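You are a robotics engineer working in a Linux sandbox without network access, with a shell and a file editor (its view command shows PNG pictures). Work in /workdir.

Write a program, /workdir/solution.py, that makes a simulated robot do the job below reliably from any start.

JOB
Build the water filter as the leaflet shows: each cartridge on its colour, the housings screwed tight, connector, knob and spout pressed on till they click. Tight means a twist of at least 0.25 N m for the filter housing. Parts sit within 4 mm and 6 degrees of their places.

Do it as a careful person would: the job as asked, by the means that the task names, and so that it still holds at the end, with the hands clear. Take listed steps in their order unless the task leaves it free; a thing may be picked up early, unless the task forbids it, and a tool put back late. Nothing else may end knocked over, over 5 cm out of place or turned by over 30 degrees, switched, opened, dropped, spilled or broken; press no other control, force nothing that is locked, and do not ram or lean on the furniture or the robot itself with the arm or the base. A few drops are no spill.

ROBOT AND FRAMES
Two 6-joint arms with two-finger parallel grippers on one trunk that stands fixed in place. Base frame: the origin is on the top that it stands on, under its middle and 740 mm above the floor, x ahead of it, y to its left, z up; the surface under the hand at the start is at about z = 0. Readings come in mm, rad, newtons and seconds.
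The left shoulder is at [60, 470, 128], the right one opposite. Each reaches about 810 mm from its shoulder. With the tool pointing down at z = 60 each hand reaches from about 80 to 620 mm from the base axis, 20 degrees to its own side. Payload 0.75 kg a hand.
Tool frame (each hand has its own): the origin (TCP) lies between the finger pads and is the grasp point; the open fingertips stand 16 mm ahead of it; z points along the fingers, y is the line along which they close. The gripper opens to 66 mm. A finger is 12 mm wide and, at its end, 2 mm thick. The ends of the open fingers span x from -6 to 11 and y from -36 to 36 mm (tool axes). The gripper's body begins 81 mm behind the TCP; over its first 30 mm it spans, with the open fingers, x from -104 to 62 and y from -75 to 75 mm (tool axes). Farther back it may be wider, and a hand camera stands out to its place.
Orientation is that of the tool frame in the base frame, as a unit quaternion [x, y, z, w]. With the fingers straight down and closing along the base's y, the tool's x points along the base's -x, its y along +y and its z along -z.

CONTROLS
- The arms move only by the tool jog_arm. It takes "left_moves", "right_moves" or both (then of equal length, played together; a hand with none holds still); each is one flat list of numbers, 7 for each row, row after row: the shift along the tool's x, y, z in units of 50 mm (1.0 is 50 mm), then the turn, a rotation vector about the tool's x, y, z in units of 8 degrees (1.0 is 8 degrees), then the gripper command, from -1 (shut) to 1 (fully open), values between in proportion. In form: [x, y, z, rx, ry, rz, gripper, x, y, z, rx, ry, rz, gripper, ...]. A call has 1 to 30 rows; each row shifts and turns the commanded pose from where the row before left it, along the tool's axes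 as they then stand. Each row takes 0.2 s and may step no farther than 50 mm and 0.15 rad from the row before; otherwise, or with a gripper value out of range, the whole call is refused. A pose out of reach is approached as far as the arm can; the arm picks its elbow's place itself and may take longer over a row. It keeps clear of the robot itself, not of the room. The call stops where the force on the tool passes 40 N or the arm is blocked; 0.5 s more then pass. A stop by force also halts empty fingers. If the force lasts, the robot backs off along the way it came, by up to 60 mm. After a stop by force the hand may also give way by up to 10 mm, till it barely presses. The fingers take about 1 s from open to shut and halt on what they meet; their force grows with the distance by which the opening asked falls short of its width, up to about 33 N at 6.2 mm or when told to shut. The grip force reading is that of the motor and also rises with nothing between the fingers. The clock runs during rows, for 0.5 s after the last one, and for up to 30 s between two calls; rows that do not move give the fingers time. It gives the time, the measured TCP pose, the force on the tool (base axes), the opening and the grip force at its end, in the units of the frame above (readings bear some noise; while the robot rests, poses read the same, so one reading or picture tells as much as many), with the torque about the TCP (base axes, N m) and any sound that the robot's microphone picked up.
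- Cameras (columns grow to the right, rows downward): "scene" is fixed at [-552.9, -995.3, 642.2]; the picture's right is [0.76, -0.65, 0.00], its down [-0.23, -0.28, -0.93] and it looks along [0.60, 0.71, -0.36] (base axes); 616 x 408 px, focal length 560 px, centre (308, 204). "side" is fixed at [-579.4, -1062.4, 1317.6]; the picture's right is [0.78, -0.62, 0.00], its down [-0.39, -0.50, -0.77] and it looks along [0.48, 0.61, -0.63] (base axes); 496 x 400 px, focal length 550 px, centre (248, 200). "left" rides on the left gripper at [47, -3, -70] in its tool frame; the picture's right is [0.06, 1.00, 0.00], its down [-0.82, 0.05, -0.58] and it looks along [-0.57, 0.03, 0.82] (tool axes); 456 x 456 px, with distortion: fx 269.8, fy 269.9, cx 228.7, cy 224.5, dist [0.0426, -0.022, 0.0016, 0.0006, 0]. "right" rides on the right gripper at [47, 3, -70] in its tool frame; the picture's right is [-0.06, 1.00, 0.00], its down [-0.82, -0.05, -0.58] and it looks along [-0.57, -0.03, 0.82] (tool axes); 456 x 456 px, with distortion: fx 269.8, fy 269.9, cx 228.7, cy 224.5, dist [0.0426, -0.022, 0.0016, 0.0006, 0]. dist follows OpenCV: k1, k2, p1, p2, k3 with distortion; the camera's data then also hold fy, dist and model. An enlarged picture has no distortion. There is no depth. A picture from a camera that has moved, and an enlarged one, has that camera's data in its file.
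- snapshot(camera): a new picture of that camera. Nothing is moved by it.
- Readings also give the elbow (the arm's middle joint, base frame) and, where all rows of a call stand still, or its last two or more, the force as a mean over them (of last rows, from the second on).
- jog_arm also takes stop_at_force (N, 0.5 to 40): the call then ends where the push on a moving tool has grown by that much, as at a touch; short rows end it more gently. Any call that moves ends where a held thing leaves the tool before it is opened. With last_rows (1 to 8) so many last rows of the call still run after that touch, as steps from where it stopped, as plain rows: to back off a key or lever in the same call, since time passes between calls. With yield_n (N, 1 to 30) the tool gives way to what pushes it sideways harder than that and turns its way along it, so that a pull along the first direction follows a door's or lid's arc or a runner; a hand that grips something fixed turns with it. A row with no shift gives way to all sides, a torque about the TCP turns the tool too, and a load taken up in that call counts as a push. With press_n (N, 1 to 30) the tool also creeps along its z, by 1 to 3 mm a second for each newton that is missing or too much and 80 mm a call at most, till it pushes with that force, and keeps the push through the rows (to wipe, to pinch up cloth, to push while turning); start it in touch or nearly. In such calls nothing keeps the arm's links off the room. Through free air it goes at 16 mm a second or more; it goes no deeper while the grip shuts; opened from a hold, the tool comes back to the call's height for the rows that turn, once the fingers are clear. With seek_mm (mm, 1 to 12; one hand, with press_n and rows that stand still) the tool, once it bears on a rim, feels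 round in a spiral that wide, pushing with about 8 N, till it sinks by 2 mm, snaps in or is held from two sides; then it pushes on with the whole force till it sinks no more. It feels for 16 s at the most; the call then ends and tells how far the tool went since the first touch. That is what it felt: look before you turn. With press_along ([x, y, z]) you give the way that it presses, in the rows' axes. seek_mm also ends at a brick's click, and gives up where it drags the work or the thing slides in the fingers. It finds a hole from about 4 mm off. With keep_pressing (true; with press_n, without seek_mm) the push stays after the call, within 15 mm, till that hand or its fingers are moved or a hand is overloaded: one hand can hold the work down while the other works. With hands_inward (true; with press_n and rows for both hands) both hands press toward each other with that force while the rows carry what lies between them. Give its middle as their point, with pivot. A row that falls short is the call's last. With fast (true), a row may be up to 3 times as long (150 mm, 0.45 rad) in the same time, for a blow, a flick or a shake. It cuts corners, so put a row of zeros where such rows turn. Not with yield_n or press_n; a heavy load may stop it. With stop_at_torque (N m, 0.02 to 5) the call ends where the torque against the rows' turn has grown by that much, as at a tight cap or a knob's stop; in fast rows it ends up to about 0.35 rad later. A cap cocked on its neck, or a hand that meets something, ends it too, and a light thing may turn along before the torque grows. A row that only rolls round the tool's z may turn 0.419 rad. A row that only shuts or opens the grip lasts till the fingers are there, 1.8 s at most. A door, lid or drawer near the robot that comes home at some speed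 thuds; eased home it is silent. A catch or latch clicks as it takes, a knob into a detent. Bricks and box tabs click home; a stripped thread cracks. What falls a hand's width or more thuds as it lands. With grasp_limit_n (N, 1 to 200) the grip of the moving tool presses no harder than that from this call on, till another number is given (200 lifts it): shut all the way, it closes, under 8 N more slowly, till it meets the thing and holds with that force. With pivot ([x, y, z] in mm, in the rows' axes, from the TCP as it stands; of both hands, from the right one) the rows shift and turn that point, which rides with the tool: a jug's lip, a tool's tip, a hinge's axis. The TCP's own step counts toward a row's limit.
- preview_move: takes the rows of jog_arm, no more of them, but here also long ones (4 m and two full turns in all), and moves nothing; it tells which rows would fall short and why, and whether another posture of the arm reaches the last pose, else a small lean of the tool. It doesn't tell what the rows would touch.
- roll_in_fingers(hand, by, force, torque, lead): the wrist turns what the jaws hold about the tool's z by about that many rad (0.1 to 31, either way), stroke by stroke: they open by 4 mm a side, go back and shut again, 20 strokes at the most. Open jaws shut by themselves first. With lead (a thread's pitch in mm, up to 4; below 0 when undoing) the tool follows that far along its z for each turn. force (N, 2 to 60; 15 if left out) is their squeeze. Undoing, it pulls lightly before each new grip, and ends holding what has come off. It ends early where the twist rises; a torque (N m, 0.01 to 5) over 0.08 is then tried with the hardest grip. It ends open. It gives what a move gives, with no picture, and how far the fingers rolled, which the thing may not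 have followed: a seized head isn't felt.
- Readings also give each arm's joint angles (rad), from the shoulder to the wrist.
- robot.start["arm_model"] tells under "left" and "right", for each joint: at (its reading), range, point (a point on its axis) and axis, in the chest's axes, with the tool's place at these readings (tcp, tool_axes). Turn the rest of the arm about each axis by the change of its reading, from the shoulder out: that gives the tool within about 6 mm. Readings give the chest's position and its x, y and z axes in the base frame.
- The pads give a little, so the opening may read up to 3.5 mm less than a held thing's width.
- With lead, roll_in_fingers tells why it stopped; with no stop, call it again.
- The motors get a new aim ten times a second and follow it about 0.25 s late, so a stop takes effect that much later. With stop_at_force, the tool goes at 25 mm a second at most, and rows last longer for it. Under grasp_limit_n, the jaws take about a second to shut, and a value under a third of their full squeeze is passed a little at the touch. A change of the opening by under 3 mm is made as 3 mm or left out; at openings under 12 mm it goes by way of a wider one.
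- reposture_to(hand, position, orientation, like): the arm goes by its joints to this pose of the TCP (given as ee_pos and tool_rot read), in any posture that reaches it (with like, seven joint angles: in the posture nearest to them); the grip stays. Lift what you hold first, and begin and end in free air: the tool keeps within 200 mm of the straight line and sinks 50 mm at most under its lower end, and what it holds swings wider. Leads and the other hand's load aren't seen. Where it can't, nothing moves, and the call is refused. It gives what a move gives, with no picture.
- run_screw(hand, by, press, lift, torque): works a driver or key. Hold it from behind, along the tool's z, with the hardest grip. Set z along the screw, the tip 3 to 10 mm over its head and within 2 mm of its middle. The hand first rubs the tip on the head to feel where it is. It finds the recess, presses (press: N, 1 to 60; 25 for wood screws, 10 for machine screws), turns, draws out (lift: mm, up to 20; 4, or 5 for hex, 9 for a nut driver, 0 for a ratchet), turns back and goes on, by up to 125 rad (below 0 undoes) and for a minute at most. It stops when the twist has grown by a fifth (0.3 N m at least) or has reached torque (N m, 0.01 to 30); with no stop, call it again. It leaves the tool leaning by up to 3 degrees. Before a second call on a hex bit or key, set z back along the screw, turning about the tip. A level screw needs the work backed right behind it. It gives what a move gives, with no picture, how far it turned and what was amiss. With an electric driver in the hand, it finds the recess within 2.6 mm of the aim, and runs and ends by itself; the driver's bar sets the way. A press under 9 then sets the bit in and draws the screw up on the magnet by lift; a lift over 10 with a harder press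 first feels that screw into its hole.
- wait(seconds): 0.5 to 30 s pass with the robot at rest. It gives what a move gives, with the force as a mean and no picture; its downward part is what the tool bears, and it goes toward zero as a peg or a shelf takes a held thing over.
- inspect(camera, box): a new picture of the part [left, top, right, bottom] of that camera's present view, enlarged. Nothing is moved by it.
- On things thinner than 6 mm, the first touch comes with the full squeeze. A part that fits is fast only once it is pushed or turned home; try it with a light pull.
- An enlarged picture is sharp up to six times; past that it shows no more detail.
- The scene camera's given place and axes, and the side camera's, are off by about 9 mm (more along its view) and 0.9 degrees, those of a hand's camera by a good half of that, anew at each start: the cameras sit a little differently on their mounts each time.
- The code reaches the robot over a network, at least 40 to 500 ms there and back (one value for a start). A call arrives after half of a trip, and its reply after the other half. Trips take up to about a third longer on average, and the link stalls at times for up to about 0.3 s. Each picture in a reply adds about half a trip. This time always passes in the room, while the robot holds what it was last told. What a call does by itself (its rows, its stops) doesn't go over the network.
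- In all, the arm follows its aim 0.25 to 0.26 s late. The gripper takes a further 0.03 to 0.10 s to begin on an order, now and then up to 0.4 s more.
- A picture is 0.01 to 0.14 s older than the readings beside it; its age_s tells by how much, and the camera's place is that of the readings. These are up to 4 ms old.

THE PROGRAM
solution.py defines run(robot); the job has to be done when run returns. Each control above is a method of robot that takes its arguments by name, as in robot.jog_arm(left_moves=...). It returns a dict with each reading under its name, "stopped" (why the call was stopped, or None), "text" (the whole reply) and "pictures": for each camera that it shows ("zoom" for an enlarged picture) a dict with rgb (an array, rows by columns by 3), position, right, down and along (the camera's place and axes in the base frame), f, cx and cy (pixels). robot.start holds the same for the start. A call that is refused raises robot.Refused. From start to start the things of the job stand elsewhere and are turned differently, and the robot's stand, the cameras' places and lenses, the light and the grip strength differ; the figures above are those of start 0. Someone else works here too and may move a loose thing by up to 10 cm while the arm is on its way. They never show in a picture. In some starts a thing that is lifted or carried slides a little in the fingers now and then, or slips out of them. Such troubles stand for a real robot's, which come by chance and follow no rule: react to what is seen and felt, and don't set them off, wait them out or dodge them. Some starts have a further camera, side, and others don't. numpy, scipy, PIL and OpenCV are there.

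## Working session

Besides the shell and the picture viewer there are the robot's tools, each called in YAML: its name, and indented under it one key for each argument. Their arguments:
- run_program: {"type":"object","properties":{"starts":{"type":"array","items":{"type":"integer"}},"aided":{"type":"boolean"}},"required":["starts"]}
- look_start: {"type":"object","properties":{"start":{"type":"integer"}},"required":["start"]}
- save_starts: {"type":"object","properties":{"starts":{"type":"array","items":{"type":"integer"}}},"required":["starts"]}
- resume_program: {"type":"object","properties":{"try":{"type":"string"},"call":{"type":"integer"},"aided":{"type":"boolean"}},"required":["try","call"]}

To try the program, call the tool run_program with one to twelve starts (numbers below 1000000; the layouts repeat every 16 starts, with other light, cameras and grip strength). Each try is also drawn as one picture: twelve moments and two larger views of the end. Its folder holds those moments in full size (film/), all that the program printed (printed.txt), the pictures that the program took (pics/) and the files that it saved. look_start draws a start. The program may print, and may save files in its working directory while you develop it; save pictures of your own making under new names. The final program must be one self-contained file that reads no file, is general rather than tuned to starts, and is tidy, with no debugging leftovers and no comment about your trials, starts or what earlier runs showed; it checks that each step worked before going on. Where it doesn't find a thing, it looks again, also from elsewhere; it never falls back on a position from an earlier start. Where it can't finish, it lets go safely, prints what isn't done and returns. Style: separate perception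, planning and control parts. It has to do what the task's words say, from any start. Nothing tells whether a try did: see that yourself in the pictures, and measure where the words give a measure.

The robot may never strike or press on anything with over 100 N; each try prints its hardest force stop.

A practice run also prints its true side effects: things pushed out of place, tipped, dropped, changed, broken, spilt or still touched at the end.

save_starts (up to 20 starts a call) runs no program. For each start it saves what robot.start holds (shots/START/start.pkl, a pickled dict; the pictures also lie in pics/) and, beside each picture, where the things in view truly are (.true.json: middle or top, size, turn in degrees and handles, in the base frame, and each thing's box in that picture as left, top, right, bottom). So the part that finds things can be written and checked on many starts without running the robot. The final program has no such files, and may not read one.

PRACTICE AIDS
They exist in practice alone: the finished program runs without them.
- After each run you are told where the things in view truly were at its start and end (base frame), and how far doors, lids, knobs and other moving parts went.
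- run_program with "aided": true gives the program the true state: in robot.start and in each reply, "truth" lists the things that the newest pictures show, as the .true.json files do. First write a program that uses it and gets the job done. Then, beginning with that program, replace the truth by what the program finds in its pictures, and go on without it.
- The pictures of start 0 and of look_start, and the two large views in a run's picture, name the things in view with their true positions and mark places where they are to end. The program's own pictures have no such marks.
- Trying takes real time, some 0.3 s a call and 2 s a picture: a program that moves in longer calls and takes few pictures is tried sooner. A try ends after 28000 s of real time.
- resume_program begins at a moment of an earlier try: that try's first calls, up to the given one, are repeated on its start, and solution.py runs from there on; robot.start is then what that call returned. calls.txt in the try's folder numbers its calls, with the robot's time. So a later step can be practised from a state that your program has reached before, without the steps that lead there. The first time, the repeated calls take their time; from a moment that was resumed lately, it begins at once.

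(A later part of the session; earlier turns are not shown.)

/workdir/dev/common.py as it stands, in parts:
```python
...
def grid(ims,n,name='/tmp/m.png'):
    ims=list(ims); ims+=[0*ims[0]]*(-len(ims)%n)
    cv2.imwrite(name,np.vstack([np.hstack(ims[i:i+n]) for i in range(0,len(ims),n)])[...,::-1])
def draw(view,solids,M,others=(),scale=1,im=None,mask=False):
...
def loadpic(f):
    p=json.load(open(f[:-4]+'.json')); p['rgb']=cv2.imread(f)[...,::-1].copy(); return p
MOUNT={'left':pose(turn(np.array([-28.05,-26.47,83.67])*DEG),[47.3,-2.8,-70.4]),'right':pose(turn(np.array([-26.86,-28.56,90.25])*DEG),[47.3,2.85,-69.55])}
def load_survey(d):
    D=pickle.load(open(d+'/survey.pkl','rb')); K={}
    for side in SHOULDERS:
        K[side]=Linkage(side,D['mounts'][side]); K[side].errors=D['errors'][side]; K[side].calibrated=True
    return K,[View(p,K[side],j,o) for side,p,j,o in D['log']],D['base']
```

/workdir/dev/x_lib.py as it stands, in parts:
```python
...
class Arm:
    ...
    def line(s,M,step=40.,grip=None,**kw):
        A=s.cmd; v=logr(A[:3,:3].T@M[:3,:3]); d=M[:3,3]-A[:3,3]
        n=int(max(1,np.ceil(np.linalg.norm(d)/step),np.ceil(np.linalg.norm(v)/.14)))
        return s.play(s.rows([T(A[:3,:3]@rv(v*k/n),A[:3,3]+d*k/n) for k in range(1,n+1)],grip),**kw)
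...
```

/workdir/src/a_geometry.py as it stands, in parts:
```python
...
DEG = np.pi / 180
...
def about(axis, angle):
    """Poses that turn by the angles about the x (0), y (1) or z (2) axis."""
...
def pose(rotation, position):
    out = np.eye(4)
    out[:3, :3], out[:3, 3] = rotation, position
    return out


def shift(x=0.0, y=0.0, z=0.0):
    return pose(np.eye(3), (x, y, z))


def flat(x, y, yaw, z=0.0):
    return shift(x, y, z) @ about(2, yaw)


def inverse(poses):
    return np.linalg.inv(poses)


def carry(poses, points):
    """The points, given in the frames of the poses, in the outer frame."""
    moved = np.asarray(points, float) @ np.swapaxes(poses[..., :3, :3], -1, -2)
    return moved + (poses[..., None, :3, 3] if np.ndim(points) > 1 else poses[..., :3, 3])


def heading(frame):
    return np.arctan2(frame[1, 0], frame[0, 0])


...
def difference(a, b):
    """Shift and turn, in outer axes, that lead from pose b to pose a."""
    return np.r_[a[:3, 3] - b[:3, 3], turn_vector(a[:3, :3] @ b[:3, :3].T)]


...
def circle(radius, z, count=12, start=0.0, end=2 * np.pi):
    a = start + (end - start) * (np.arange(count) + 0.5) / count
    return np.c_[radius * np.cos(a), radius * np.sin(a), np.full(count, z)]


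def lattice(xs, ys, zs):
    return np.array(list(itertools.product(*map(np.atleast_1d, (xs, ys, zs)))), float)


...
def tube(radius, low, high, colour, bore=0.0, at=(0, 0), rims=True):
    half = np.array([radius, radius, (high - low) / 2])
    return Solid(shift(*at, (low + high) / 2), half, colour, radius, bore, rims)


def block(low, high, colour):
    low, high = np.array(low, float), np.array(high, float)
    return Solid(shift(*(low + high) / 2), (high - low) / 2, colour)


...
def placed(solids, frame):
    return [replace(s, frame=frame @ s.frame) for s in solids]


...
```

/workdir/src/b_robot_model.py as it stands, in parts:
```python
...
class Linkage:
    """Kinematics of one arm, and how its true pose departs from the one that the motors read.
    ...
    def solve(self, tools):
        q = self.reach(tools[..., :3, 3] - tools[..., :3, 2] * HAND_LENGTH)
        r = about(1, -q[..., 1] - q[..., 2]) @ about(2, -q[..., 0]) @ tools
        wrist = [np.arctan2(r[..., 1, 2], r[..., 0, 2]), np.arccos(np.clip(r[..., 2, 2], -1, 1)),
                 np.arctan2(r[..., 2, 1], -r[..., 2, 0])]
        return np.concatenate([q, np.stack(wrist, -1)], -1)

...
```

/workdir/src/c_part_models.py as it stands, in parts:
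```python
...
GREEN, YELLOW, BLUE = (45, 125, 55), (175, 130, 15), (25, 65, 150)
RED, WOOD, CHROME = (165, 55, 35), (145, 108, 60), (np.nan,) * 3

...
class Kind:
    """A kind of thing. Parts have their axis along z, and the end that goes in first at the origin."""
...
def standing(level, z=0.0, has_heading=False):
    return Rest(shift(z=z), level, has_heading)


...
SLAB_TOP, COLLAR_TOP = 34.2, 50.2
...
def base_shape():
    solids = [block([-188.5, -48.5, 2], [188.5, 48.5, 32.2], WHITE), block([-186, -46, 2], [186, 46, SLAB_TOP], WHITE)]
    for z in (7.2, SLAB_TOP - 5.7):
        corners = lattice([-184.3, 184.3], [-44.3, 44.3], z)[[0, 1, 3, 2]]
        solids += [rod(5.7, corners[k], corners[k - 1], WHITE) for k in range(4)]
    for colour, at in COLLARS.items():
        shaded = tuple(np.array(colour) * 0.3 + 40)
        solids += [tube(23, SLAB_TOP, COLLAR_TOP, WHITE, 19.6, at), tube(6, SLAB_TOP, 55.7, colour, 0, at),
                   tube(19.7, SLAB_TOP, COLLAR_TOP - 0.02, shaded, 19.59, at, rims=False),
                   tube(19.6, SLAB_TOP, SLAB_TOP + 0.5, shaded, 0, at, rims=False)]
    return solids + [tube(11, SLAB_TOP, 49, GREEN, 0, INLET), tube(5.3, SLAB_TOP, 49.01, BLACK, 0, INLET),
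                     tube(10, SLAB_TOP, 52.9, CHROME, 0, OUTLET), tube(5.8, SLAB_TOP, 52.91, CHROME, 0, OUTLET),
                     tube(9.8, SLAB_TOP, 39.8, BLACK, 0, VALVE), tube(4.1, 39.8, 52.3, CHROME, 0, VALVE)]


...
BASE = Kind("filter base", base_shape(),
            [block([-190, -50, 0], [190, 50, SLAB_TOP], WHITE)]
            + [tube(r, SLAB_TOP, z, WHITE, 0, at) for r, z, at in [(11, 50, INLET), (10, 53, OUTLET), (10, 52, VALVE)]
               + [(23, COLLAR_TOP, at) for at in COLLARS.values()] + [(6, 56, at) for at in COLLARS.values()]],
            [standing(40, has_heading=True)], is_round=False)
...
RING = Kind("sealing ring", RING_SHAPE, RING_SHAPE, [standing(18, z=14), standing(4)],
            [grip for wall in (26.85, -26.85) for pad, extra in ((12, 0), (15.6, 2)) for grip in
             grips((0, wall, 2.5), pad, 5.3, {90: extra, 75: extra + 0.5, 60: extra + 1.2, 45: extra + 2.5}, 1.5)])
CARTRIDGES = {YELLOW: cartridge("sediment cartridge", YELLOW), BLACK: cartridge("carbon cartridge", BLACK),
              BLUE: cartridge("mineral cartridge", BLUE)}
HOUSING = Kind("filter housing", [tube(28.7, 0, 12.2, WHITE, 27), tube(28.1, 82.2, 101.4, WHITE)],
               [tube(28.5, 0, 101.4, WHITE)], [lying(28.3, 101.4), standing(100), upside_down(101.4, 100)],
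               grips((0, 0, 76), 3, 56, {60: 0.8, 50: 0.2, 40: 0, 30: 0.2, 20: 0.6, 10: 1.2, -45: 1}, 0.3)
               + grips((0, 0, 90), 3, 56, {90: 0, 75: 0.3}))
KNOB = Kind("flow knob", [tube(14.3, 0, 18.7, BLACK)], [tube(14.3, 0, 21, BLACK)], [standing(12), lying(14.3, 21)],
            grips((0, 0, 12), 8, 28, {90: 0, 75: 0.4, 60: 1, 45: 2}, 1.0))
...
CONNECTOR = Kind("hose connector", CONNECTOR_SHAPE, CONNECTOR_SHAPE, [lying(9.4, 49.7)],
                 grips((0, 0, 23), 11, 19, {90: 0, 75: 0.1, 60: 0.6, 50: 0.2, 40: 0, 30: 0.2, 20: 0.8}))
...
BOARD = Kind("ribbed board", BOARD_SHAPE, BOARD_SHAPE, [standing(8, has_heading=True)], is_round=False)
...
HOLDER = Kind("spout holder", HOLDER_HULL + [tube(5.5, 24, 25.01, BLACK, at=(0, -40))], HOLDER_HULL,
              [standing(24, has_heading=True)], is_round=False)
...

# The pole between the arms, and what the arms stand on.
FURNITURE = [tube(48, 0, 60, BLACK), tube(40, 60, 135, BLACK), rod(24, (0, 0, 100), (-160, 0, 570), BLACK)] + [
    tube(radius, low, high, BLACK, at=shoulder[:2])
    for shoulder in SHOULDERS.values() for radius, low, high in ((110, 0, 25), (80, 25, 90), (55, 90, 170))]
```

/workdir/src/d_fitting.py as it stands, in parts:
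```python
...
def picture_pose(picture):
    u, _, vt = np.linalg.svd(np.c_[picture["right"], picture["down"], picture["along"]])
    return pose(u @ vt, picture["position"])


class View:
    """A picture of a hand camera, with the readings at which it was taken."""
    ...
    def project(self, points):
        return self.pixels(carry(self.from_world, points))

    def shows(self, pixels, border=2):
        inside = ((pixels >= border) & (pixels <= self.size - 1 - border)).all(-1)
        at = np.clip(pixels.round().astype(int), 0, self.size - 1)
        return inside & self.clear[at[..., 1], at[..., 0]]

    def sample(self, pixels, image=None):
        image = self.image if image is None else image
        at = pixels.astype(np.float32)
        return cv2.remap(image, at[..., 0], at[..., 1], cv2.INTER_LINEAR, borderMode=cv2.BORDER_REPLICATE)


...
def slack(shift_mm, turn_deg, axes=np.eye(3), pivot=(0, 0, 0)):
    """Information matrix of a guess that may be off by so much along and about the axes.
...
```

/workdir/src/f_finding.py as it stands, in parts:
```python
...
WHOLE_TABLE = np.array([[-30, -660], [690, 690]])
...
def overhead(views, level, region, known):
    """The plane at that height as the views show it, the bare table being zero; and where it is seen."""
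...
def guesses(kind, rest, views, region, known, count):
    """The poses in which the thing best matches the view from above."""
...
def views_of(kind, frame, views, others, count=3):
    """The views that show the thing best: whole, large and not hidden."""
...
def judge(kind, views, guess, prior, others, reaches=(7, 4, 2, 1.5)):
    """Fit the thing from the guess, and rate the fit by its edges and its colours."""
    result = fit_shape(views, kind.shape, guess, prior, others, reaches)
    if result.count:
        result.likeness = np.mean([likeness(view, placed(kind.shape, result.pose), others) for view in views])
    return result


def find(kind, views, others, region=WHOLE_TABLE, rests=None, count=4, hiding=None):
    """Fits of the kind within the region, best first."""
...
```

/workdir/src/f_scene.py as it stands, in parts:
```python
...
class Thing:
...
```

```bash
cd /workdir/dev && cat > t2.py <<'EOF'
exec(open('common.py').read())
ims=[]
for d,ks in (('030_start2',(15,16)),('030_start5',(12,14)),('030_start7',(17,18)),('031_start12',(20,21))):
    K,V,B=load_survey('../runs/'+d)
    for k in ks:
        f=judge(BASE,[V[k]],B,slack(12,3),FURNITURE,(7,4,2,1.5)); print(d,k,round(f.score,2),round(f.likeness,2),f.count,difference(f.pose,B)/[1,1,1,DEG,DEG,DEG])
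        ims.append(draw(V[k],BASE.shape,f.pose,FURNITURE))
fs=sorted(glob.glob('../runs/031_start14/pics/*.png')); print(len(fs),fs[-12:])
ims+=[cv2.imread(fs[k])[...,::-1] for k in (-1,-2,-6,-7)]
grid(ims,4)
EOF
python t2.py
```

```text
030_start2 15 0.68 0.74 154 [ 0.26 -1.76 -1.04 -0.31  0.04  0.14]
030_start2 16 0.75 0.65 168 [ 2.13  0.13 -0.17  0.1   0.03  0.38]
030_start5 12 0.73 0.74 190 [-0.37 -0.1   0.24 -0.24 -0.44  0.06]
030_start5 14 0.75 0.56 161 [ 1.84 -1.15 -2.41  0.31  0.04  0.13]
030_start7 17 0.82 0.56 151 [ 1.08 -1.29 -1.92  0.03 -0.47  0.17]
030_start7 18 0.72 0.71 222 [-0.2   0.08 -0.09  0.03 -0.15 -0.07]
031_start12 20 0.8 0.47 162 [-0.65 -0.31 -0.53 -0.7  -0.14  0.37]
031_start12 21 0.84 0.44 130 [-0.25  0.39 -0.94 -0.05 -0.21 -0.07]
18 ['../runs/031_start14/pics/003_left.png', '../runs/031_start14/pics/004_right.png', '../runs/031_start14/pics/012_left.png', '../runs/031_start14/pics/014_left.png', '../runs/031_start14/pics/017_left.png', '../runs/031_start14/pics/020_left.png', '../runs/031_start14/pics/022_left.png', '../runs/031_start14/pics/026_right.png', '../runs/031_start14/pics/028_right.png', '../runs/031_start14/pics/031_right.png', '../runs/031_start14/pics/033_right.png', '../runs/031_start14/pics/036_right.png']
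```

View /tmp/m.png

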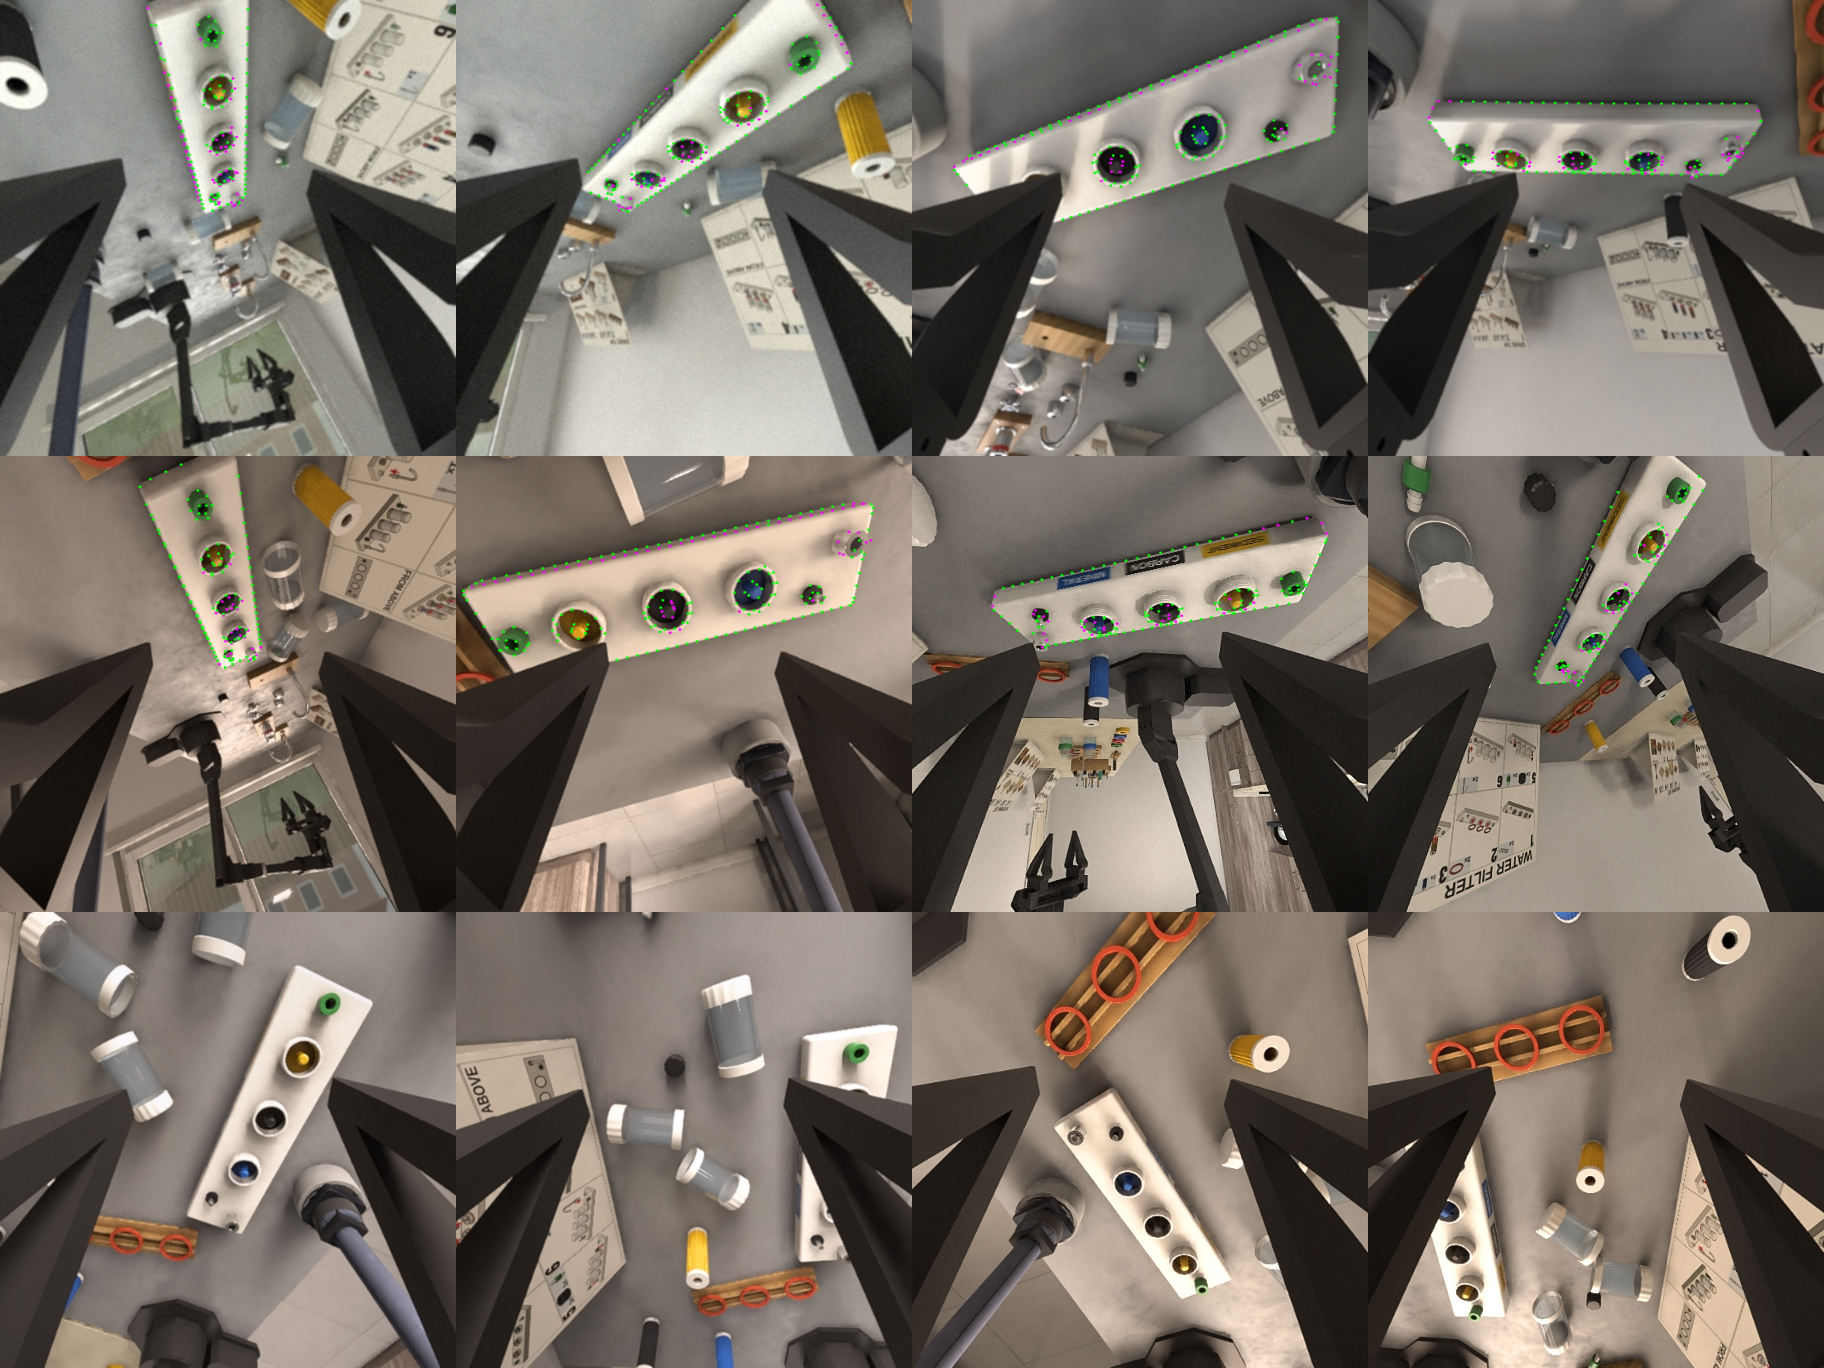

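```bash
cd /workdir/dev && cat > t3.py <<'EOF'
exec(open('common.py').read())
fs=sorted(glob.glob('../runs/031_start14/pics/*.png'))
ims=[]
for k in (-1,-2,-6,-7):
    side='left' if 'left' in fs[k] else 'right'; p=loadpic(fs[k]); K=Linkage(side,MOUNT[side]); v=View(p,K,K.solve(picture_pose(p)@inverse(K.mount)),66)
    gs=guesses(BASE,BASE.rests[0],[v],WHOLE_TABLE,FURNITURE,3)
    F=[judge(BASE,[v],g,slack(20,(5,5,8)),FURNITURE,(14,10,7,4,2,1.5)) for g in gs]
    print([(np.round(g[:2,3]),round(heading(g)/DEG),round(f.score,2),round(f.likeness,2),f.count) for g,f in zip(gs,F)])
    c,pic,seen=overhead([v],40,np.array([[-100,-400],[600,400]]),FURNITURE); ims.append(np.uint8(np.clip(128+pic*150,0,255)))
grid(ims,4)
EOF
python t3.py
```

```text
[(array([143., -67.]), 98, np.float64(0.68), np.float32(0.66), 168), (array([143., -67.]), -82, np.float64(0.5), np.float32(0.27), 163), (array([ 149., -112.]), -83, np.float64(0.55), np.float32(0.48), 168), (array([ 149., -112.]), 97, np.float64(0.45), np.float32(0.32), 175), (array([ 158., -193.]), -83, np.float64(0.47), np.float32(0.48), 136), (array([ 158., -193.]), 97, np.float64(0.39), np.float32(0.34), 143)]
[]
[(array([134., -94.]), 98, np.float64(0.66), np.float32(0.5), 153), (array([134., -94.]), -82, np.float64(0.52), np.float32(0.27), 145), (array([ 137., -139.]), -90, np.float64(0.43), np.float32(0.44), 151), (array([ 137., -139.]), 90, np.float64(0.53), np.float32(0.3), 139), (array([ 149., -223.]), -83, np.float64(0.37), np.float32(0.52), 134), (array([ 149., -223.]), 97, np.float64(0.35), np.float32(0.41), 128)]
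[(array([ 215., -265.]), -90, np.float64(0.16), np.float32(0.09), 206), (array([ 215., -265.]), 90, np.float64(0.12), np.float32(0.02), 203), (array([ 368., -205.]), 128, np.float64(0.1), np.float32(0.16), 207), (array([ 368., -205.]), -53, np.float64(0.13), np.float32(0.2), 208), (array([ 215., -190.]), -90, np.float64(0.14), np.float32(0.12), 225), (array([ 215., -190.]), 90, np.float64(0.13), np.float32(0.03), 216)]
```

View /tmp/m.png

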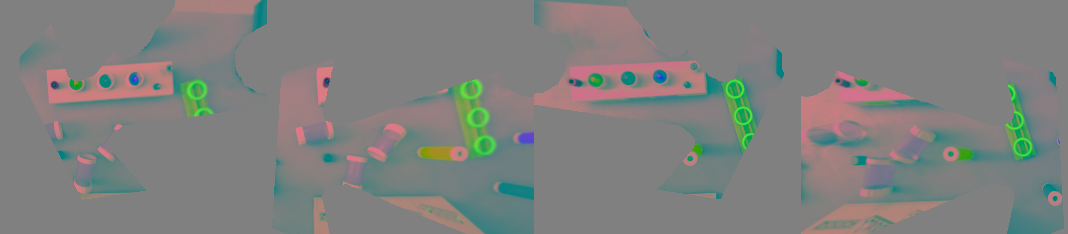

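```bash
cd /workdir/dev && cat > t4.py <<'EOF'
exec(open('common.py').read()); from t_lay import ALL
ims=[]
for d in sorted(glob.glob('../runs/03[01]_start*')):
    if not os.path.exists(d+'/survey.pkl'): continue
    K,V,B=load_survey(d)
    def q(v):
        e=carry(inverse(B),v.pose[:3,3]); e=e-[0,-50,17]; P=v.project(carry(B,lattice([-150,-20,110],-50,17)))
        return v.shows(P).all()*(-e[1]/np.linalg.norm(e))/np.linalg.norm(e)
    v=max(V,key=q)
    if q(v)<0.0013: continue
    f=judge(BASE,[v],B,slack(12,3),FURNITURE)
    X,Z=np.meshgrid(np.arange(-200,200,.4),np.arange(44,-6,-.4)); P=np.stack([X,0*X-50,Z],-1)
    im=v.sample(v.project(carry(f.pose,P)),v.rgb)
    for x in range(-200,200,20): cv2.line(im,(int((x+200)/.4),0),(int((x+200)/.4),8),(255,0,0))
    for z in range(0,44,10): cv2.line(im,(0,int((44-z)/.4)),(999,int((44-z)/.4)),(255,0,0)) if z in(10,30) else None
    ims.append(im)
grid(ims[:6],1)
EOF
python t4.py
cat > t5.py <<'EOF'
exec(open('common.py').read()); from t_lay import ALL
for s in (1,3): print([t for t in ALL[s] if 'leaflet' in t['name']])
K,V,B=load_survey('../runs/030_start3')
L=flat(609,50,-90*DEG)
def q(v): return v.shows(v.project(carry(L,lattice([-200,0,200],[-90,0],[0,130,260])))).mean()
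vs=sorted(V,key=lambda v:-q(v))[:3]
K,V2,B=load_survey('../runs/030_start7'); L2=flat(579,163,-92*DEG)
ims=[]
for v in vs:
    im=v.rgb.copy()
    for p in v.project(carry(L,lattice([-210,210],[-96,96],[0,265]))): cv2.circle(im,tuple(np.int32(p)),3,(255,0,0),-1)
    ims.append(im)
grid(ims,3,'/tmp/n.png')
EOF
python t5.py
```

```text
[{'name': 'filter leaflet', 'centre': [589.0, 6.0, 133.0], 'size': [420.0, 193.0, 265.0], 'yaw': -90.0, 'tilt': 0, 'foot_top_z': [0.0, 265.0], 'box': [222, 0, 385, 171]}]
[{'name': 'filter leaflet', 'centre': [609.0, 50.0, 133.0], 'size': [420.0, 193.0, 265.0], 'yaw': -90.0, 'tilt': 0, 'foot_top_z': [0.0, 265.0], 'box': [226, 38, 390, 221]}]
```

View /tmp/m.png

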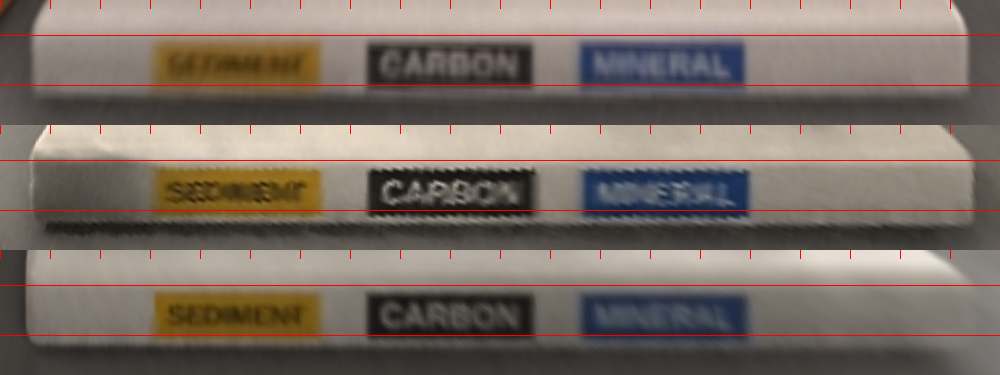

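View /tmp/n.png

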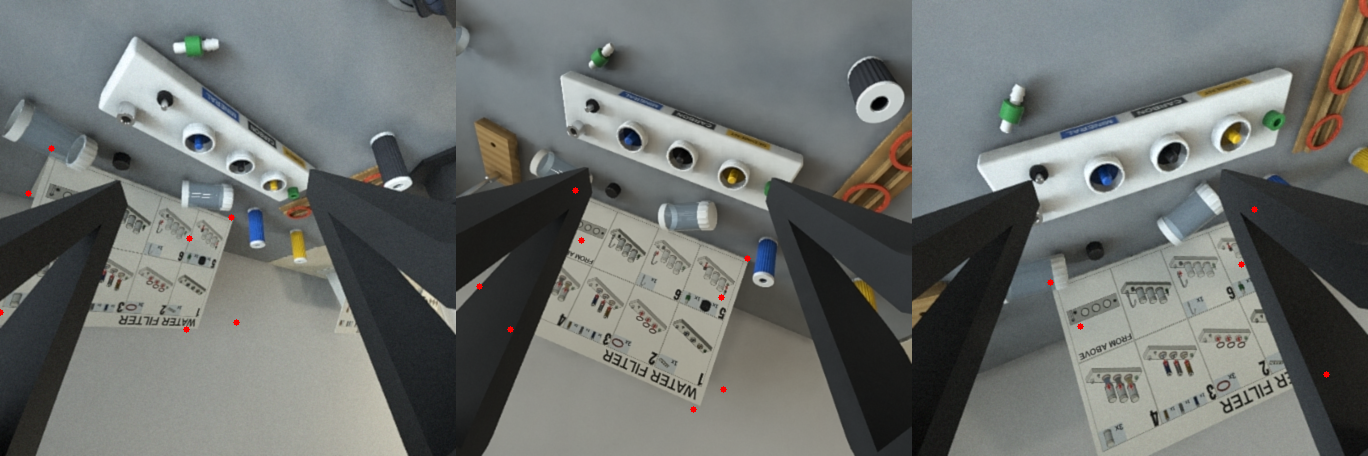

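```bash
cd /workdir && python - <<'EOF'
import re
p='src/c_part_models.py'; s=open(p).read()
s=s.replace("""                   tube(19.6, SLAB_TOP, SLAB_TOP + 0.5, shaded, 0, at, rims=False)]
""","""                   tube(19.6, SLAB_TOP, SLAB_TOP + 0.5, shaded, 0, at, rims=False),
                   block([at[0] - 33, -50.3, 8], [at[0] + 33, -48, 26.5], colour)]
""")
s=s.replace("""# The pole between""","""LEAFLET_SHAPE = placed([block([-210, 0, 0], [210, 2, 297], PAPER)], shift(y=-96) @ about(0, -27 * DEG))
LEAFLET = Kind("leaflet", LEAFLET_SHAPE, LEAFLET_SHAPE + [block([-210, y, 0], [210, 96, z], PAPER) for y, z in
                                                          ((-60, 70), (-25, 140), (10, 205), (38, 265))],
               [standing(20, has_heading=True)], is_round=False)

# The pole between""")
s=s.replace("RED, WOOD, CHROME = (165, 55, 35), (145, 108, 60), (np.nan,) * 3","RED, WOOD, PAPER, CHROME = (165, 55, 35), (145, 108, 60), (165, 160, 140), (np.nan,) * 3")
open(p,'w').write(s)
EOF
cd dev && cat > t6.py <<'EOF'
exec(open('common.py').read()); from t_lay import ALL
ims=[]
for s in (1,3,4,7,9,13):
    d=[d for d in glob.glob(f'../runs/0*_start{s}') if os.path.exists(d+'/survey.pkl')][0]
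    K,V,B=load_survey(d); T=[t for t in ALL[s] if 'leaflet' in t['name']][0]; L=flat(*T['centre'][:2],T['yaw']*DEG)
    vs=views_of(LEAFLET,L,V,[],6)
    f=judge(LEAFLET,vs,L,slack(15,(5,2,3),pivot=[0,0,0]),[],(10,7,4,2,1.5))
    print(s,len(vs),round(f.score,2),round(f.likeness,2),f.count,difference(f.pose,L)/[1,1,1,DEG,DEG,DEG])
    ims+=[draw(v,LEAFLET.shape,f.pose) for v in vs[:2]]
grid([cv2.resize(i,None,fx=.75,fy=.75,interpolation=cv2.INTER_AREA) for i in ims],4)
EOF
python t6.py
```

```text
1 6 0.79 0.45 534 [-1.71 -1.47  0.47  0.14  0.86  0.27]
3 6 0.87 0.55 534 [0.2  0.73 2.55 0.02 1.02 0.37]
4 6 0.81 0.42 621 [ 1.51  2.64 -0.57 -0.12  2.39  0.49]
7 6 0.74 0.39 561 [ 2.83 -5.04  2.32  0.14  0.91 -0.26]
9 6 0.79 0.48 629 [ 1.03  3.59  0.37 -0.02  1.41  0.72]
13 6 0.73 0.36 692 [-3.59 -0.7   0.25  0.13  1.32 -0.02]
```

View /tmp/m.png

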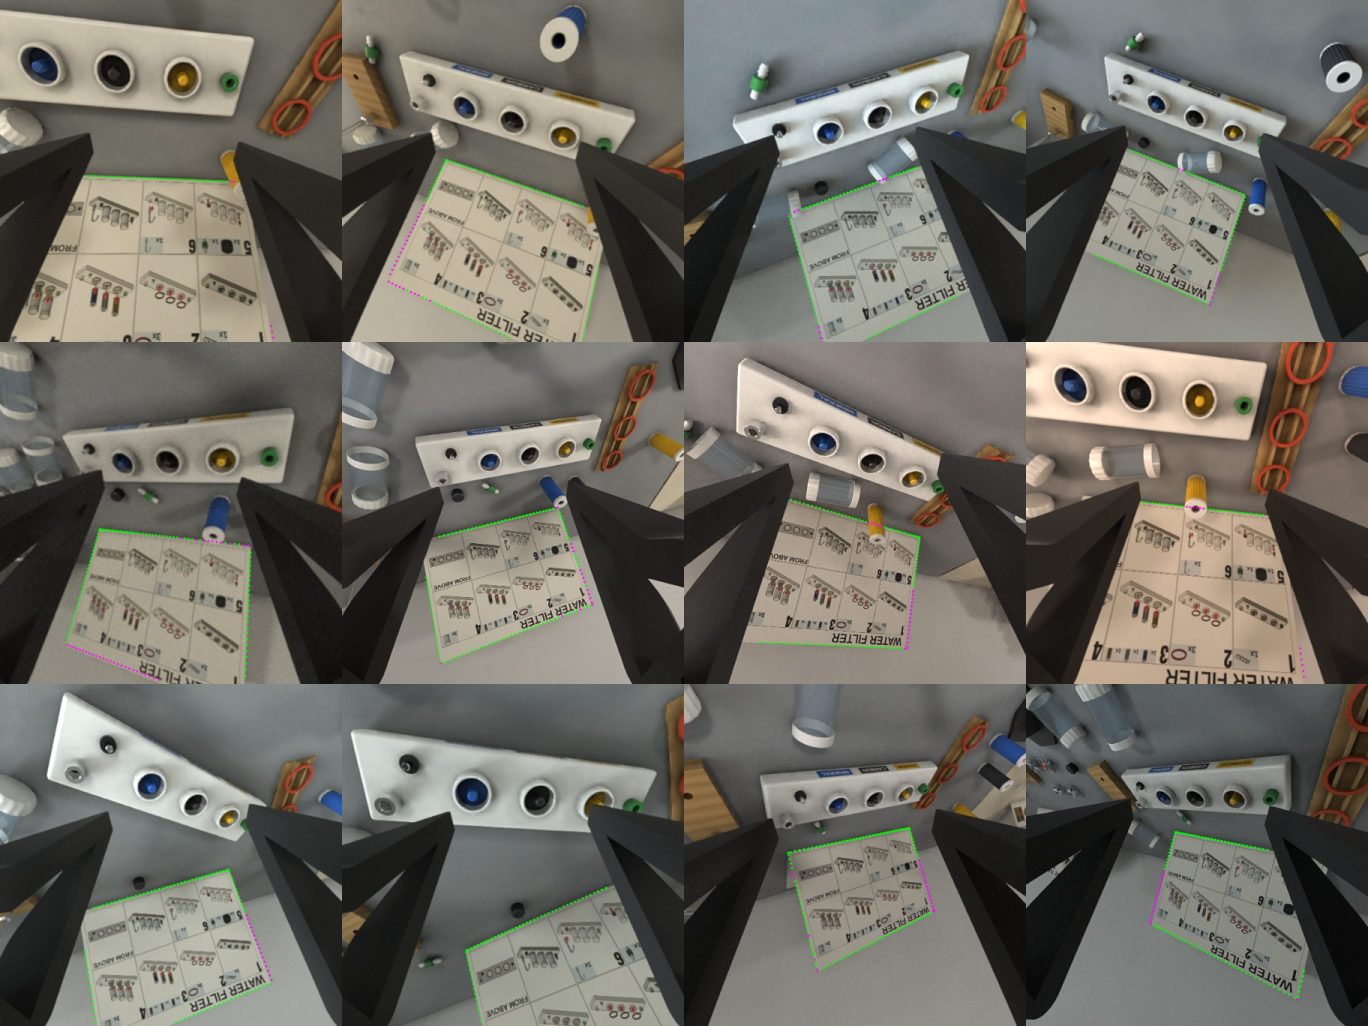

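```bash
cd /workdir && sed -i 's/about(0, -27 \* DEG))/about(0, -28 * DEG))/' src/c_part_models.py && cd dev && cat > t7.py <<'EOF'
exec(open('common.py').read()); from t_lay import ALL
def survey_dir(s): return ([d for d in sorted(glob.glob(f'../runs/0*_start{s}')) if os.path.exists(d+'/survey.pkl')] or [None])[-1]
NAMES={'leaflet':'filter leaflet'}
for s in map(int,sys.argv[1:]):
    d=survey_dir(s)
    if not d: continue
    K,V,B=load_survey(d); things=[Thing(BASE,B)]; out=[]
    for kind,n in [(LEAFLET,1),(HOLDER,1),(BOARD,1),(RING,3)]+[(c,1) for c in CARTRIDGES.values()]+[(HOUSING,3),(CONNECTOR,1),(KNOB,1)]:
        t=time.time()
        others=FURNITURE+[x for th in things for x in th.shape]; hiding=FURNITURE+[x for th in things if th.kind is not BOARD or kind is not RING for x in th.hull]
        region=WHOLE_TABLE if kind is not LEAFLET else np.array([[450,-800],[690,800]])
        fits=find(kind,V,others,region,None,n+2,hiding)
        truth=[np.array(x['centre']) for x in ALL[s] if x['name']==NAMES.get(kind.name,kind.name)]
        txt=[]; chosen=[]
        for f in fits:
            m=carry(f.pose,kind.middle if kind is not LEAFLET else [0,0,0]); e=min([np.linalg.norm((m-c)[:2]) for c in truth],default=-1)
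            dup=any(np.linalg.norm(m-c)<25 for c in chosen)
            if not dup or len(txt)<n+1: txt.append('%s%.2f*%.2f'%(('d' if dup else '')+('T' if 0<=e<18 else 'F' if e>0 else '?'),f.score,f.likeness))
            if not dup:
                if len(chosen)<n: things.append(Thing(kind,f.pose))
                chosen.append(m)
        out.append('%s[%s]%.0fs'%(kind.name.split()[-1][:4] if 'cart' not in kind.name else kind.name[:3],' '.join(txt[:n+2]),time.time()-t))
    print(s,' '.join(out),flush=True)
EOF
(python t7.py 0 1 2 3 > /tmp/a.txt &  python t7.py 4 5 6 7 > /tmp/b.txt; wait); cat /tmp/a.txt /tmp/b.txt
```

```text
0 leaf[?0.14*0.18 ?0.07*0.32 ?0.05*0.08]5s hold[?0.56*0.59 d?0.45*0.56 ?0.27*0.53]4s boar[?0.77*0.63 d?0.77*0.63 ?0.65*0.41]4s ring[T0.49*0.64 T0.39*0.55 dT0.34*0.56 T0.30*0.46]2s sed[T0.90*0.82 F0.75*0.49 F0.24*0.28]3s car[T0.88*0.82 F0.92*0.56 F0.39*0.45]3s min[T0.92*0.81 F0.24*0.45 F0.38*0.25]3s hous[T0.61*0.68 T0.56*0.59 T0.48*0.62 dT0.40*0.61 F0.30*0.51]4s conn[F0.19*0.38 dF0.18*0.36 F0.22*0.22]2s knob[T0.71*0.58 dT0.57*0.55 F0.37*0.43]2s
1 leaf[F0.20*0.27 dF0.07*0.44 F0.07*0.10]4s hold[T0.79*0.60 dT0.68*0.55 F0.34*0.44]3s boar[T0.74*0.58 dT0.73*0.58 F0.59*0.39]4s ring[T0.44*0.61 T0.33*0.62 T0.32*0.49 dT0.00*0.00]1s sed[F0.81*0.55 F0.75*0.27 F0.25*0.08]3s car[F0.86*0.71 F0.09*0.54 F0.16*0.32]3s min[F0.21*0.05 F0.03*0.08 F0.17*-0.00]2s hous[T0.90*0.69 dT0.62*0.61 F0.42*0.76 T0.70*0.43 T0.57*0.32]4s conn[T0.66*0.63 dT0.55*0.57 F0.32*0.30]2s knob[T0.94*0.68 F0.58*0.54 F0.22*0.70]3s
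2 leaf[?0.22*0.37 ?0.19*0.22 ?0.40*0.09]4s hold[?0.94*0.65 d?0.77*0.59 ?0.32*0.53]3s boar[?0.71*0.63 d?0.70*0.63 ?0.55*0.44]4s ring[T0.36*0.62 T0.23*0.54 T0.20*0.51 dF0.00*0.00]2s sed[T0.75*0.74 F0.71*0.43 F0.20*0.28]3s car[T0.69*0.79 F0.85*0.50 F0.26*0.53]3s min[T0.88*0.79 F0.26*0.14 T0.12*0.16]3s hous[T0.71*0.64 dT0.49*0.57 T0.46*0.59 F0.20*0.66 F0.20*0.55]4s conn[T0.38*0.53 dT0.36*0.51 F0.16*0.51]2s knob[T0.87*0.75 dT0.61*0.64 F0.40*0.62]3s
3 leaf[F0.11*0.24 F0.16*0.16 F0.12*0.12]4s hold[T0.90*0.57 dT0.82*0.55 F0.34*0.51]3s boar[T0.72*0.62 dT0.72*0.62 F0.60*0.52]4s ring[T0.51*0.54 T0.41*0.57 T0.34*0.52 dT0.00*0.00]1s sed[T0.85*0.78 F0.88*0.45 F0.79*0.13]3s car[T0.87*0.80 F0.86*0.62 F0.17*0.55]3s min[T0.89*0.80 T0.16*0.33 F0.14*0.32]3s hous[T0.90*0.66 T0.80*0.68 T0.86*0.55 F0.59*0.49 F0.40*0.69]4s conn[T0.58*0.62 dT0.52*0.59 F0.12*0.22]2s knob[F0.55*0.48 F0.53*0.50 F0.45*0.52]2s
4 leaf[F0.23*0.39 dF0.34*0.19 F0.13*0.31]5s hold[T0.88*0.63 dT0.82*0.60 F0.27*0.48]4s boar[T0.56*0.57 dT0.56*0.57 F0.49*0.43]4s ring[T0.51*0.62 T0.44*0.54 T0.33*0.56 dT0.00*0.00]1s sed[T0.88*0.78 F0.79*0.47 F0.80*0.14]3s car[T0.79*0.82 F0.83*0.65 F0.19*0.54]3s min[T0.87*0.80 F0.17*0.37 F0.13*0.22]3s hous[T0.82*0.73 T0.85*0.62 T0.67*0.55 F0.65*0.53 F0.16*0.40]4s conn[T0.78*0.73 dT0.69*0.69 F0.28*0.48]2s knob[T1.00*0.82 dT0.43*0.72 F0.54*0.49]2s
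5 leaf[F0.14*0.20 F0.13*0.15 F0.04*0.08]4s hold[T0.91*0.54 dT0.81*0.50 F0.28*0.54]3s boar[T0.72*0.63 dT0.71*0.63 F0.54*0.45]4s ring[T0.41*0.62 dT0.34*0.57 T0.25*0.56 T0.24*0.55]1s sed[T0.77*0.77 F0.70*0.31 F0.83*0.12]3s car[T0.83*0.82 F0.85*0.66 F0.23*0.51]3s min[T0.85*0.74 F0.11*0.41 F0.10*0.08]3s hous[T0.79*0.64 T0.72*0.65 T0.68*0.58 dT0.53*0.61 F0.28*0.55]4s conn[T0.71*0.74 dT0.64*0.61 F0.23*0.27]2s knob[T0.95*0.76 dT0.58*0.64 F0.48*0.51]2s
6 leaf[F0.17*0.29 F0.23*0.17 F0.15*0.20]4s hold[T0.90*0.49 dT0.77*0.46 F0.32*0.46]3s boar[T0.62*0.53 dT0.62*0.53 F0.49*0.41]4s ring[T0.45*0.58 T0.33*0.52 dT0.33*0.50 T0.28*0.49]2s sed[T0.87*0.80 F0.87*0.56 F0.15*0.30]3s car[T0.87*0.78 F0.81*0.48 F0.24*0.59]3s min[T0.87*0.78 F0.29*0.19 T0.12*0.29]3s hous[T0.78*0.58 T0.67*0.47 T0.61*0.50 dT0.40*0.53 F0.22*0.35]4s conn[T0.57*0.57 dT0.56*0.51 F0.33*0.20]2s knob[T0.97*0.78 dT0.57*0.69 F0.49*0.53]3s
7 leaf[F0.18*0.11 dF0.13*0.12 F0.08*0.06]4s hold[T0.93*0.60 dT0.82*0.54 F0.38*0.49]3s boar[T0.81*0.61 dT0.80*0.61 F0.55*0.35]4s ring[T0.46*0.54 T0.40*0.60 dT0.33*0.56 T0.32*0.51]2s sed[T0.86*0.80 F0.75*0.44 F0.86*0.33]3s car[T0.91*0.83 F0.86*0.67 F0.21*0.62]3s min[T0.86*0.78 T0.18*0.28 F0.12*0.04]3s hous[T0.88*0.64 T0.73*0.69 dT0.52*0.59 dT0.46*0.65 F0.22*0.42]4s conn[T0.62*0.56 dT0.51*0.51 F0.22*0.54]2s knob[T0.95*0.72 F0.51*0.56 F0.21*0.25]3s
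```

```bash
cd /workdir && python - <<'EOF'
p='src/c_part_models.py'; s=open(p).read()
a=s.index("LEAFLET_SHAPE ="); b=s.index("# The pole between")
s=s[:a]+'''LEAFLET_SHAPE = placed([block([-210, 0, 0], [210, 2, 297], PAPER)], about(0, -28 * DEG))
LEAFLET = Kind("leaflet", LEAFLET_SHAPE, LEAFLET_SHAPE + [block([-210, 0.54 * z, 0], [210, 192, z], PAPER)
                                                          for z in (65, 130, 195, 262)], [], is_round=False)
# What a leaning leaflet covers of the table, as seen from the front.
LEAFLET_FOOT = Kind("foot of a leaflet", [block([-210, 0, 0], [210, 90, 1], PAPER)],
                    [block([-210, 0, 0], [210, 25, 1], PAPER)], [standing(0, has_heading=True)], is_round=False)

'''+s[b:]
open(p,'w').write(s)
EOF
cd dev && cat >> common.py <<'EOF'
def survey_dir(s): return ([d for d in sorted(glob.glob(f'../runs/0*_start{s}')) if os.path.exists(d+'/survey.pkl')] or [None])[-1]
EOF
cat > t8.py <<'EOF'
exec(open('common.py').read()); from t_lay import ALL
ims=[]
for s in map(int,sys.argv[1:]):
    d=survey_dir(s)
    if not d: continue
    K,V,B=load_survey(d); t=time.time(); others=FURNITURE+placed(BASE.shape,B); hid=FURNITURE+placed(BASE.hull,B)
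    gs=[g for g in guesses(LEAFLET_FOOT,LEAFLET_FOOT.rests[0],V,np.array([[380,-900],[650,900]]),hid,5) if g[0,1]>0.7]
    F=[judge(LEAFLET,views_of(LEAFLET,g,V,[],6),g,slack((25,25,1),(.5,.5,4)),others,(20,14,10,7,4,2)) for g in gs]
    print(s,[x['centre'][:2] for x in ALL[s] if 'leaflet' in x['name']],' '.join('(%.0f %.0f %.0f>%.0f %.0f %.0f %.2f %.2f)'%(g[0,3]+96,g[1,3],heading(g)/DEG,f.pose[0,3]+96,f.pose[1,3],heading(f.pose)/DEG,f.score,f.likeness) for g,f in zip(gs,F)),'%.0fs'%(time.time()-t))
    c,pic,seen=overhead(V,0,np.array([[-50,-1000],[750,1000]]),hid); ims.append(np.uint8(np.clip(128+pic*150,0,255)))
grid(ims[:4],2,'/tmp/m%s.png'%sys.argv[1])
EOF
(python t8.py 0 1 2 3 4 5 6 7 > /tmp/a.txt &  python t8.py 8 9 10 11 12 13 15 > /tmp/b.txt; wait); cat /tmp/a.txt /tmp/b.txt
```

```text
0 [] (605 117 -90>604 121 -92 0.75 0.50) (605 72 -90>604 121 -93 0.78 0.52) 4s
1 [[589.0, 6.0]] (590 -0 -90>588 4 -90 0.79 0.45) (590 -45 -90>588 -39 -90 0.53 0.40) 4s
2 [] (626 153 -90>621 152 -90 0.67 0.45) (626 108 -90>621 152 -90 0.72 0.45) 4s
3 [[609.0, 50.0]] (614 48 -90>610 50 -90 0.84 0.55) (614 93 -90>611 50 -89 0.85 0.56) 4s
4 [[559.0, -51.0]] (566 -45 -90>562 -46 -92 0.78 0.42) (566 -90 -90>562 -46 -92 0.73 0.40) (566 -0 -90>565 6 -91 0.52 0.40) 4s
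5 [[611.0, 48.0]] (617 48 -90>612 51 -91 0.71 0.35) 4s
6 [[606.0, 91.0]] (614 87 -90>608 87 -89 0.82 0.43) (614 42 -90>609 35 -89 0.53 0.41) 4s
7 [[579.0, 163.0]] (587 162 -90>583 162 -92 0.74 0.39) 4s
8 [[613.0, -38.0]] (617 -42 -90>610 -43 -91 0.73 0.46) (740 -891 -45>750 -910 -44 0.18 -0.13) 4s
9 [[594.0, 25.0]] (602 24 -90>596 24 -87 0.81 0.51) 4s
10 [[609.0, 100.0]] (614 102 -90>611 102 -89 0.66 0.41) (614 147 -90>611 102 -89 0.65 0.41) 4s
11 [[605.0, 143.0]] (614 141 -90>610 141 -90 0.73 0.38) (614 96 -90>610 141 -90 0.76 0.43) 4s
12 [] (569 183 -90>563 181 -91 0.74 0.43) (569 138 -90>563 181 -91 0.78 0.48) 4s
13 [[559.0, 42.0]] (560 42 -90>556 43 -91 0.75 0.36) (560 87 -90>556 43 -91 0.76 0.42) (557 -3 -90>556 43 -91 0.76 0.40) 4s
15 [[602.0, 128.0]] (605 126 -90>599 125 -92 0.75 0.48) 4s
```

View /tmp/m0.png

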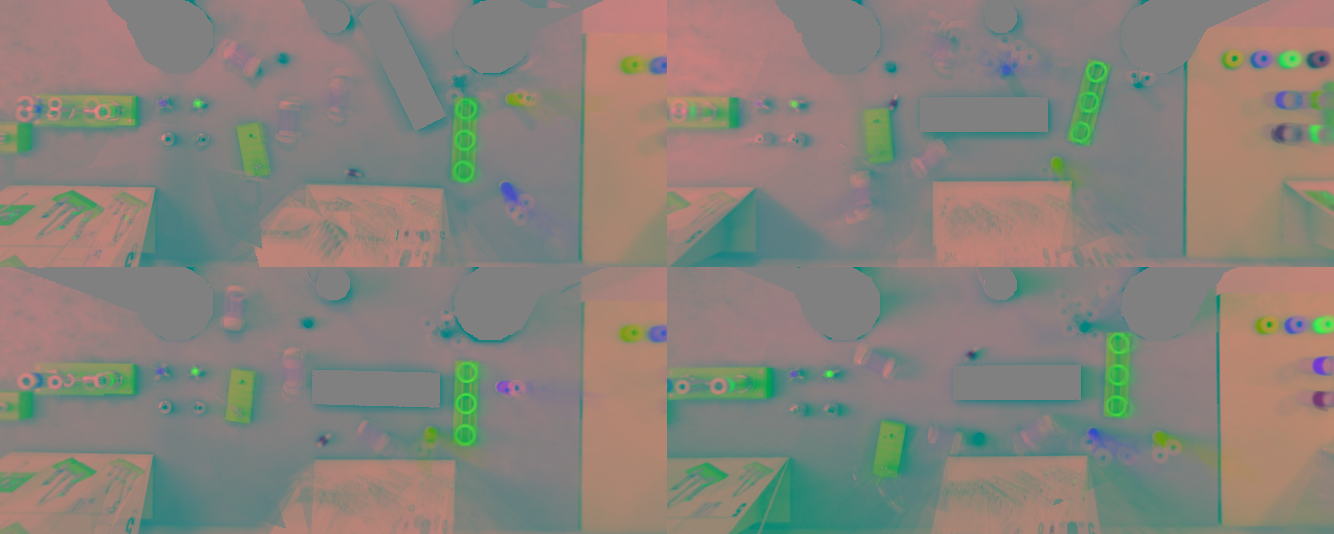

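```bash
cd /workdir/dev && cat > t9.py <<'EOF'
exec(open('common.py').read()); from t_lay import ALL
ims=[]
def crop(v,im,p,r,scale):
    c=(v.project(p)*scale).astype(int); im=cv2.copyMakeBorder(im,r,r,r,r,cv2.BORDER_CONSTANT); return im[c[1]:c[1]+2*r,c[0]:c[0]+2*r]
for s in (1,5):
    K,V,B=load_survey(survey_dir(s)); others=FURNITURE+placed(BASE.shape,B); hid=FURNITURE+placed(BASE.hull,B)
    b=find(BOARD,V,others,count=1,hiding=hid)[0]; print(b.pose[:3,3])
    o2=others+placed(BOARD.shape,b.pose)
    for f in find(RING,V,o2,rests=RING.rests[:1],count=3,hiding=hid)[::2]:
        print(f.pose[:3,3],f.score,f.likeness)
        for v in views_of(RING,f.pose,V,o2)[:2]:
            im=draw(v,RING.shape,f.pose,o2,4); ims.append(crop(v,im,f.pose[:3,3],150,4))
    for v in views_of(BOARD,b.pose,V,others)[:2]*2:
        im=draw(v,BOARD.shape,b.pose,others,2); ims.append(crop(v,im,carry(b.pose,[0,(len(ims)%4>1)*160-80,0]),150,2))
grid(ims,4)
EOF
python t9.py
```

```text
[256.1  263.44   1.18]
[169.94 287.21  13.71] 0.4387113920484354 0.60571843
[258.51 263.67  14.56] 0.32252912091534436 0.48720655
[349.79 328.72  -0.89]
[437.8  316.2   14.01] 0.4129688795394376 0.6243459
[349.5 328.   14.4] 0.2421527101243978 0.5468652
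```

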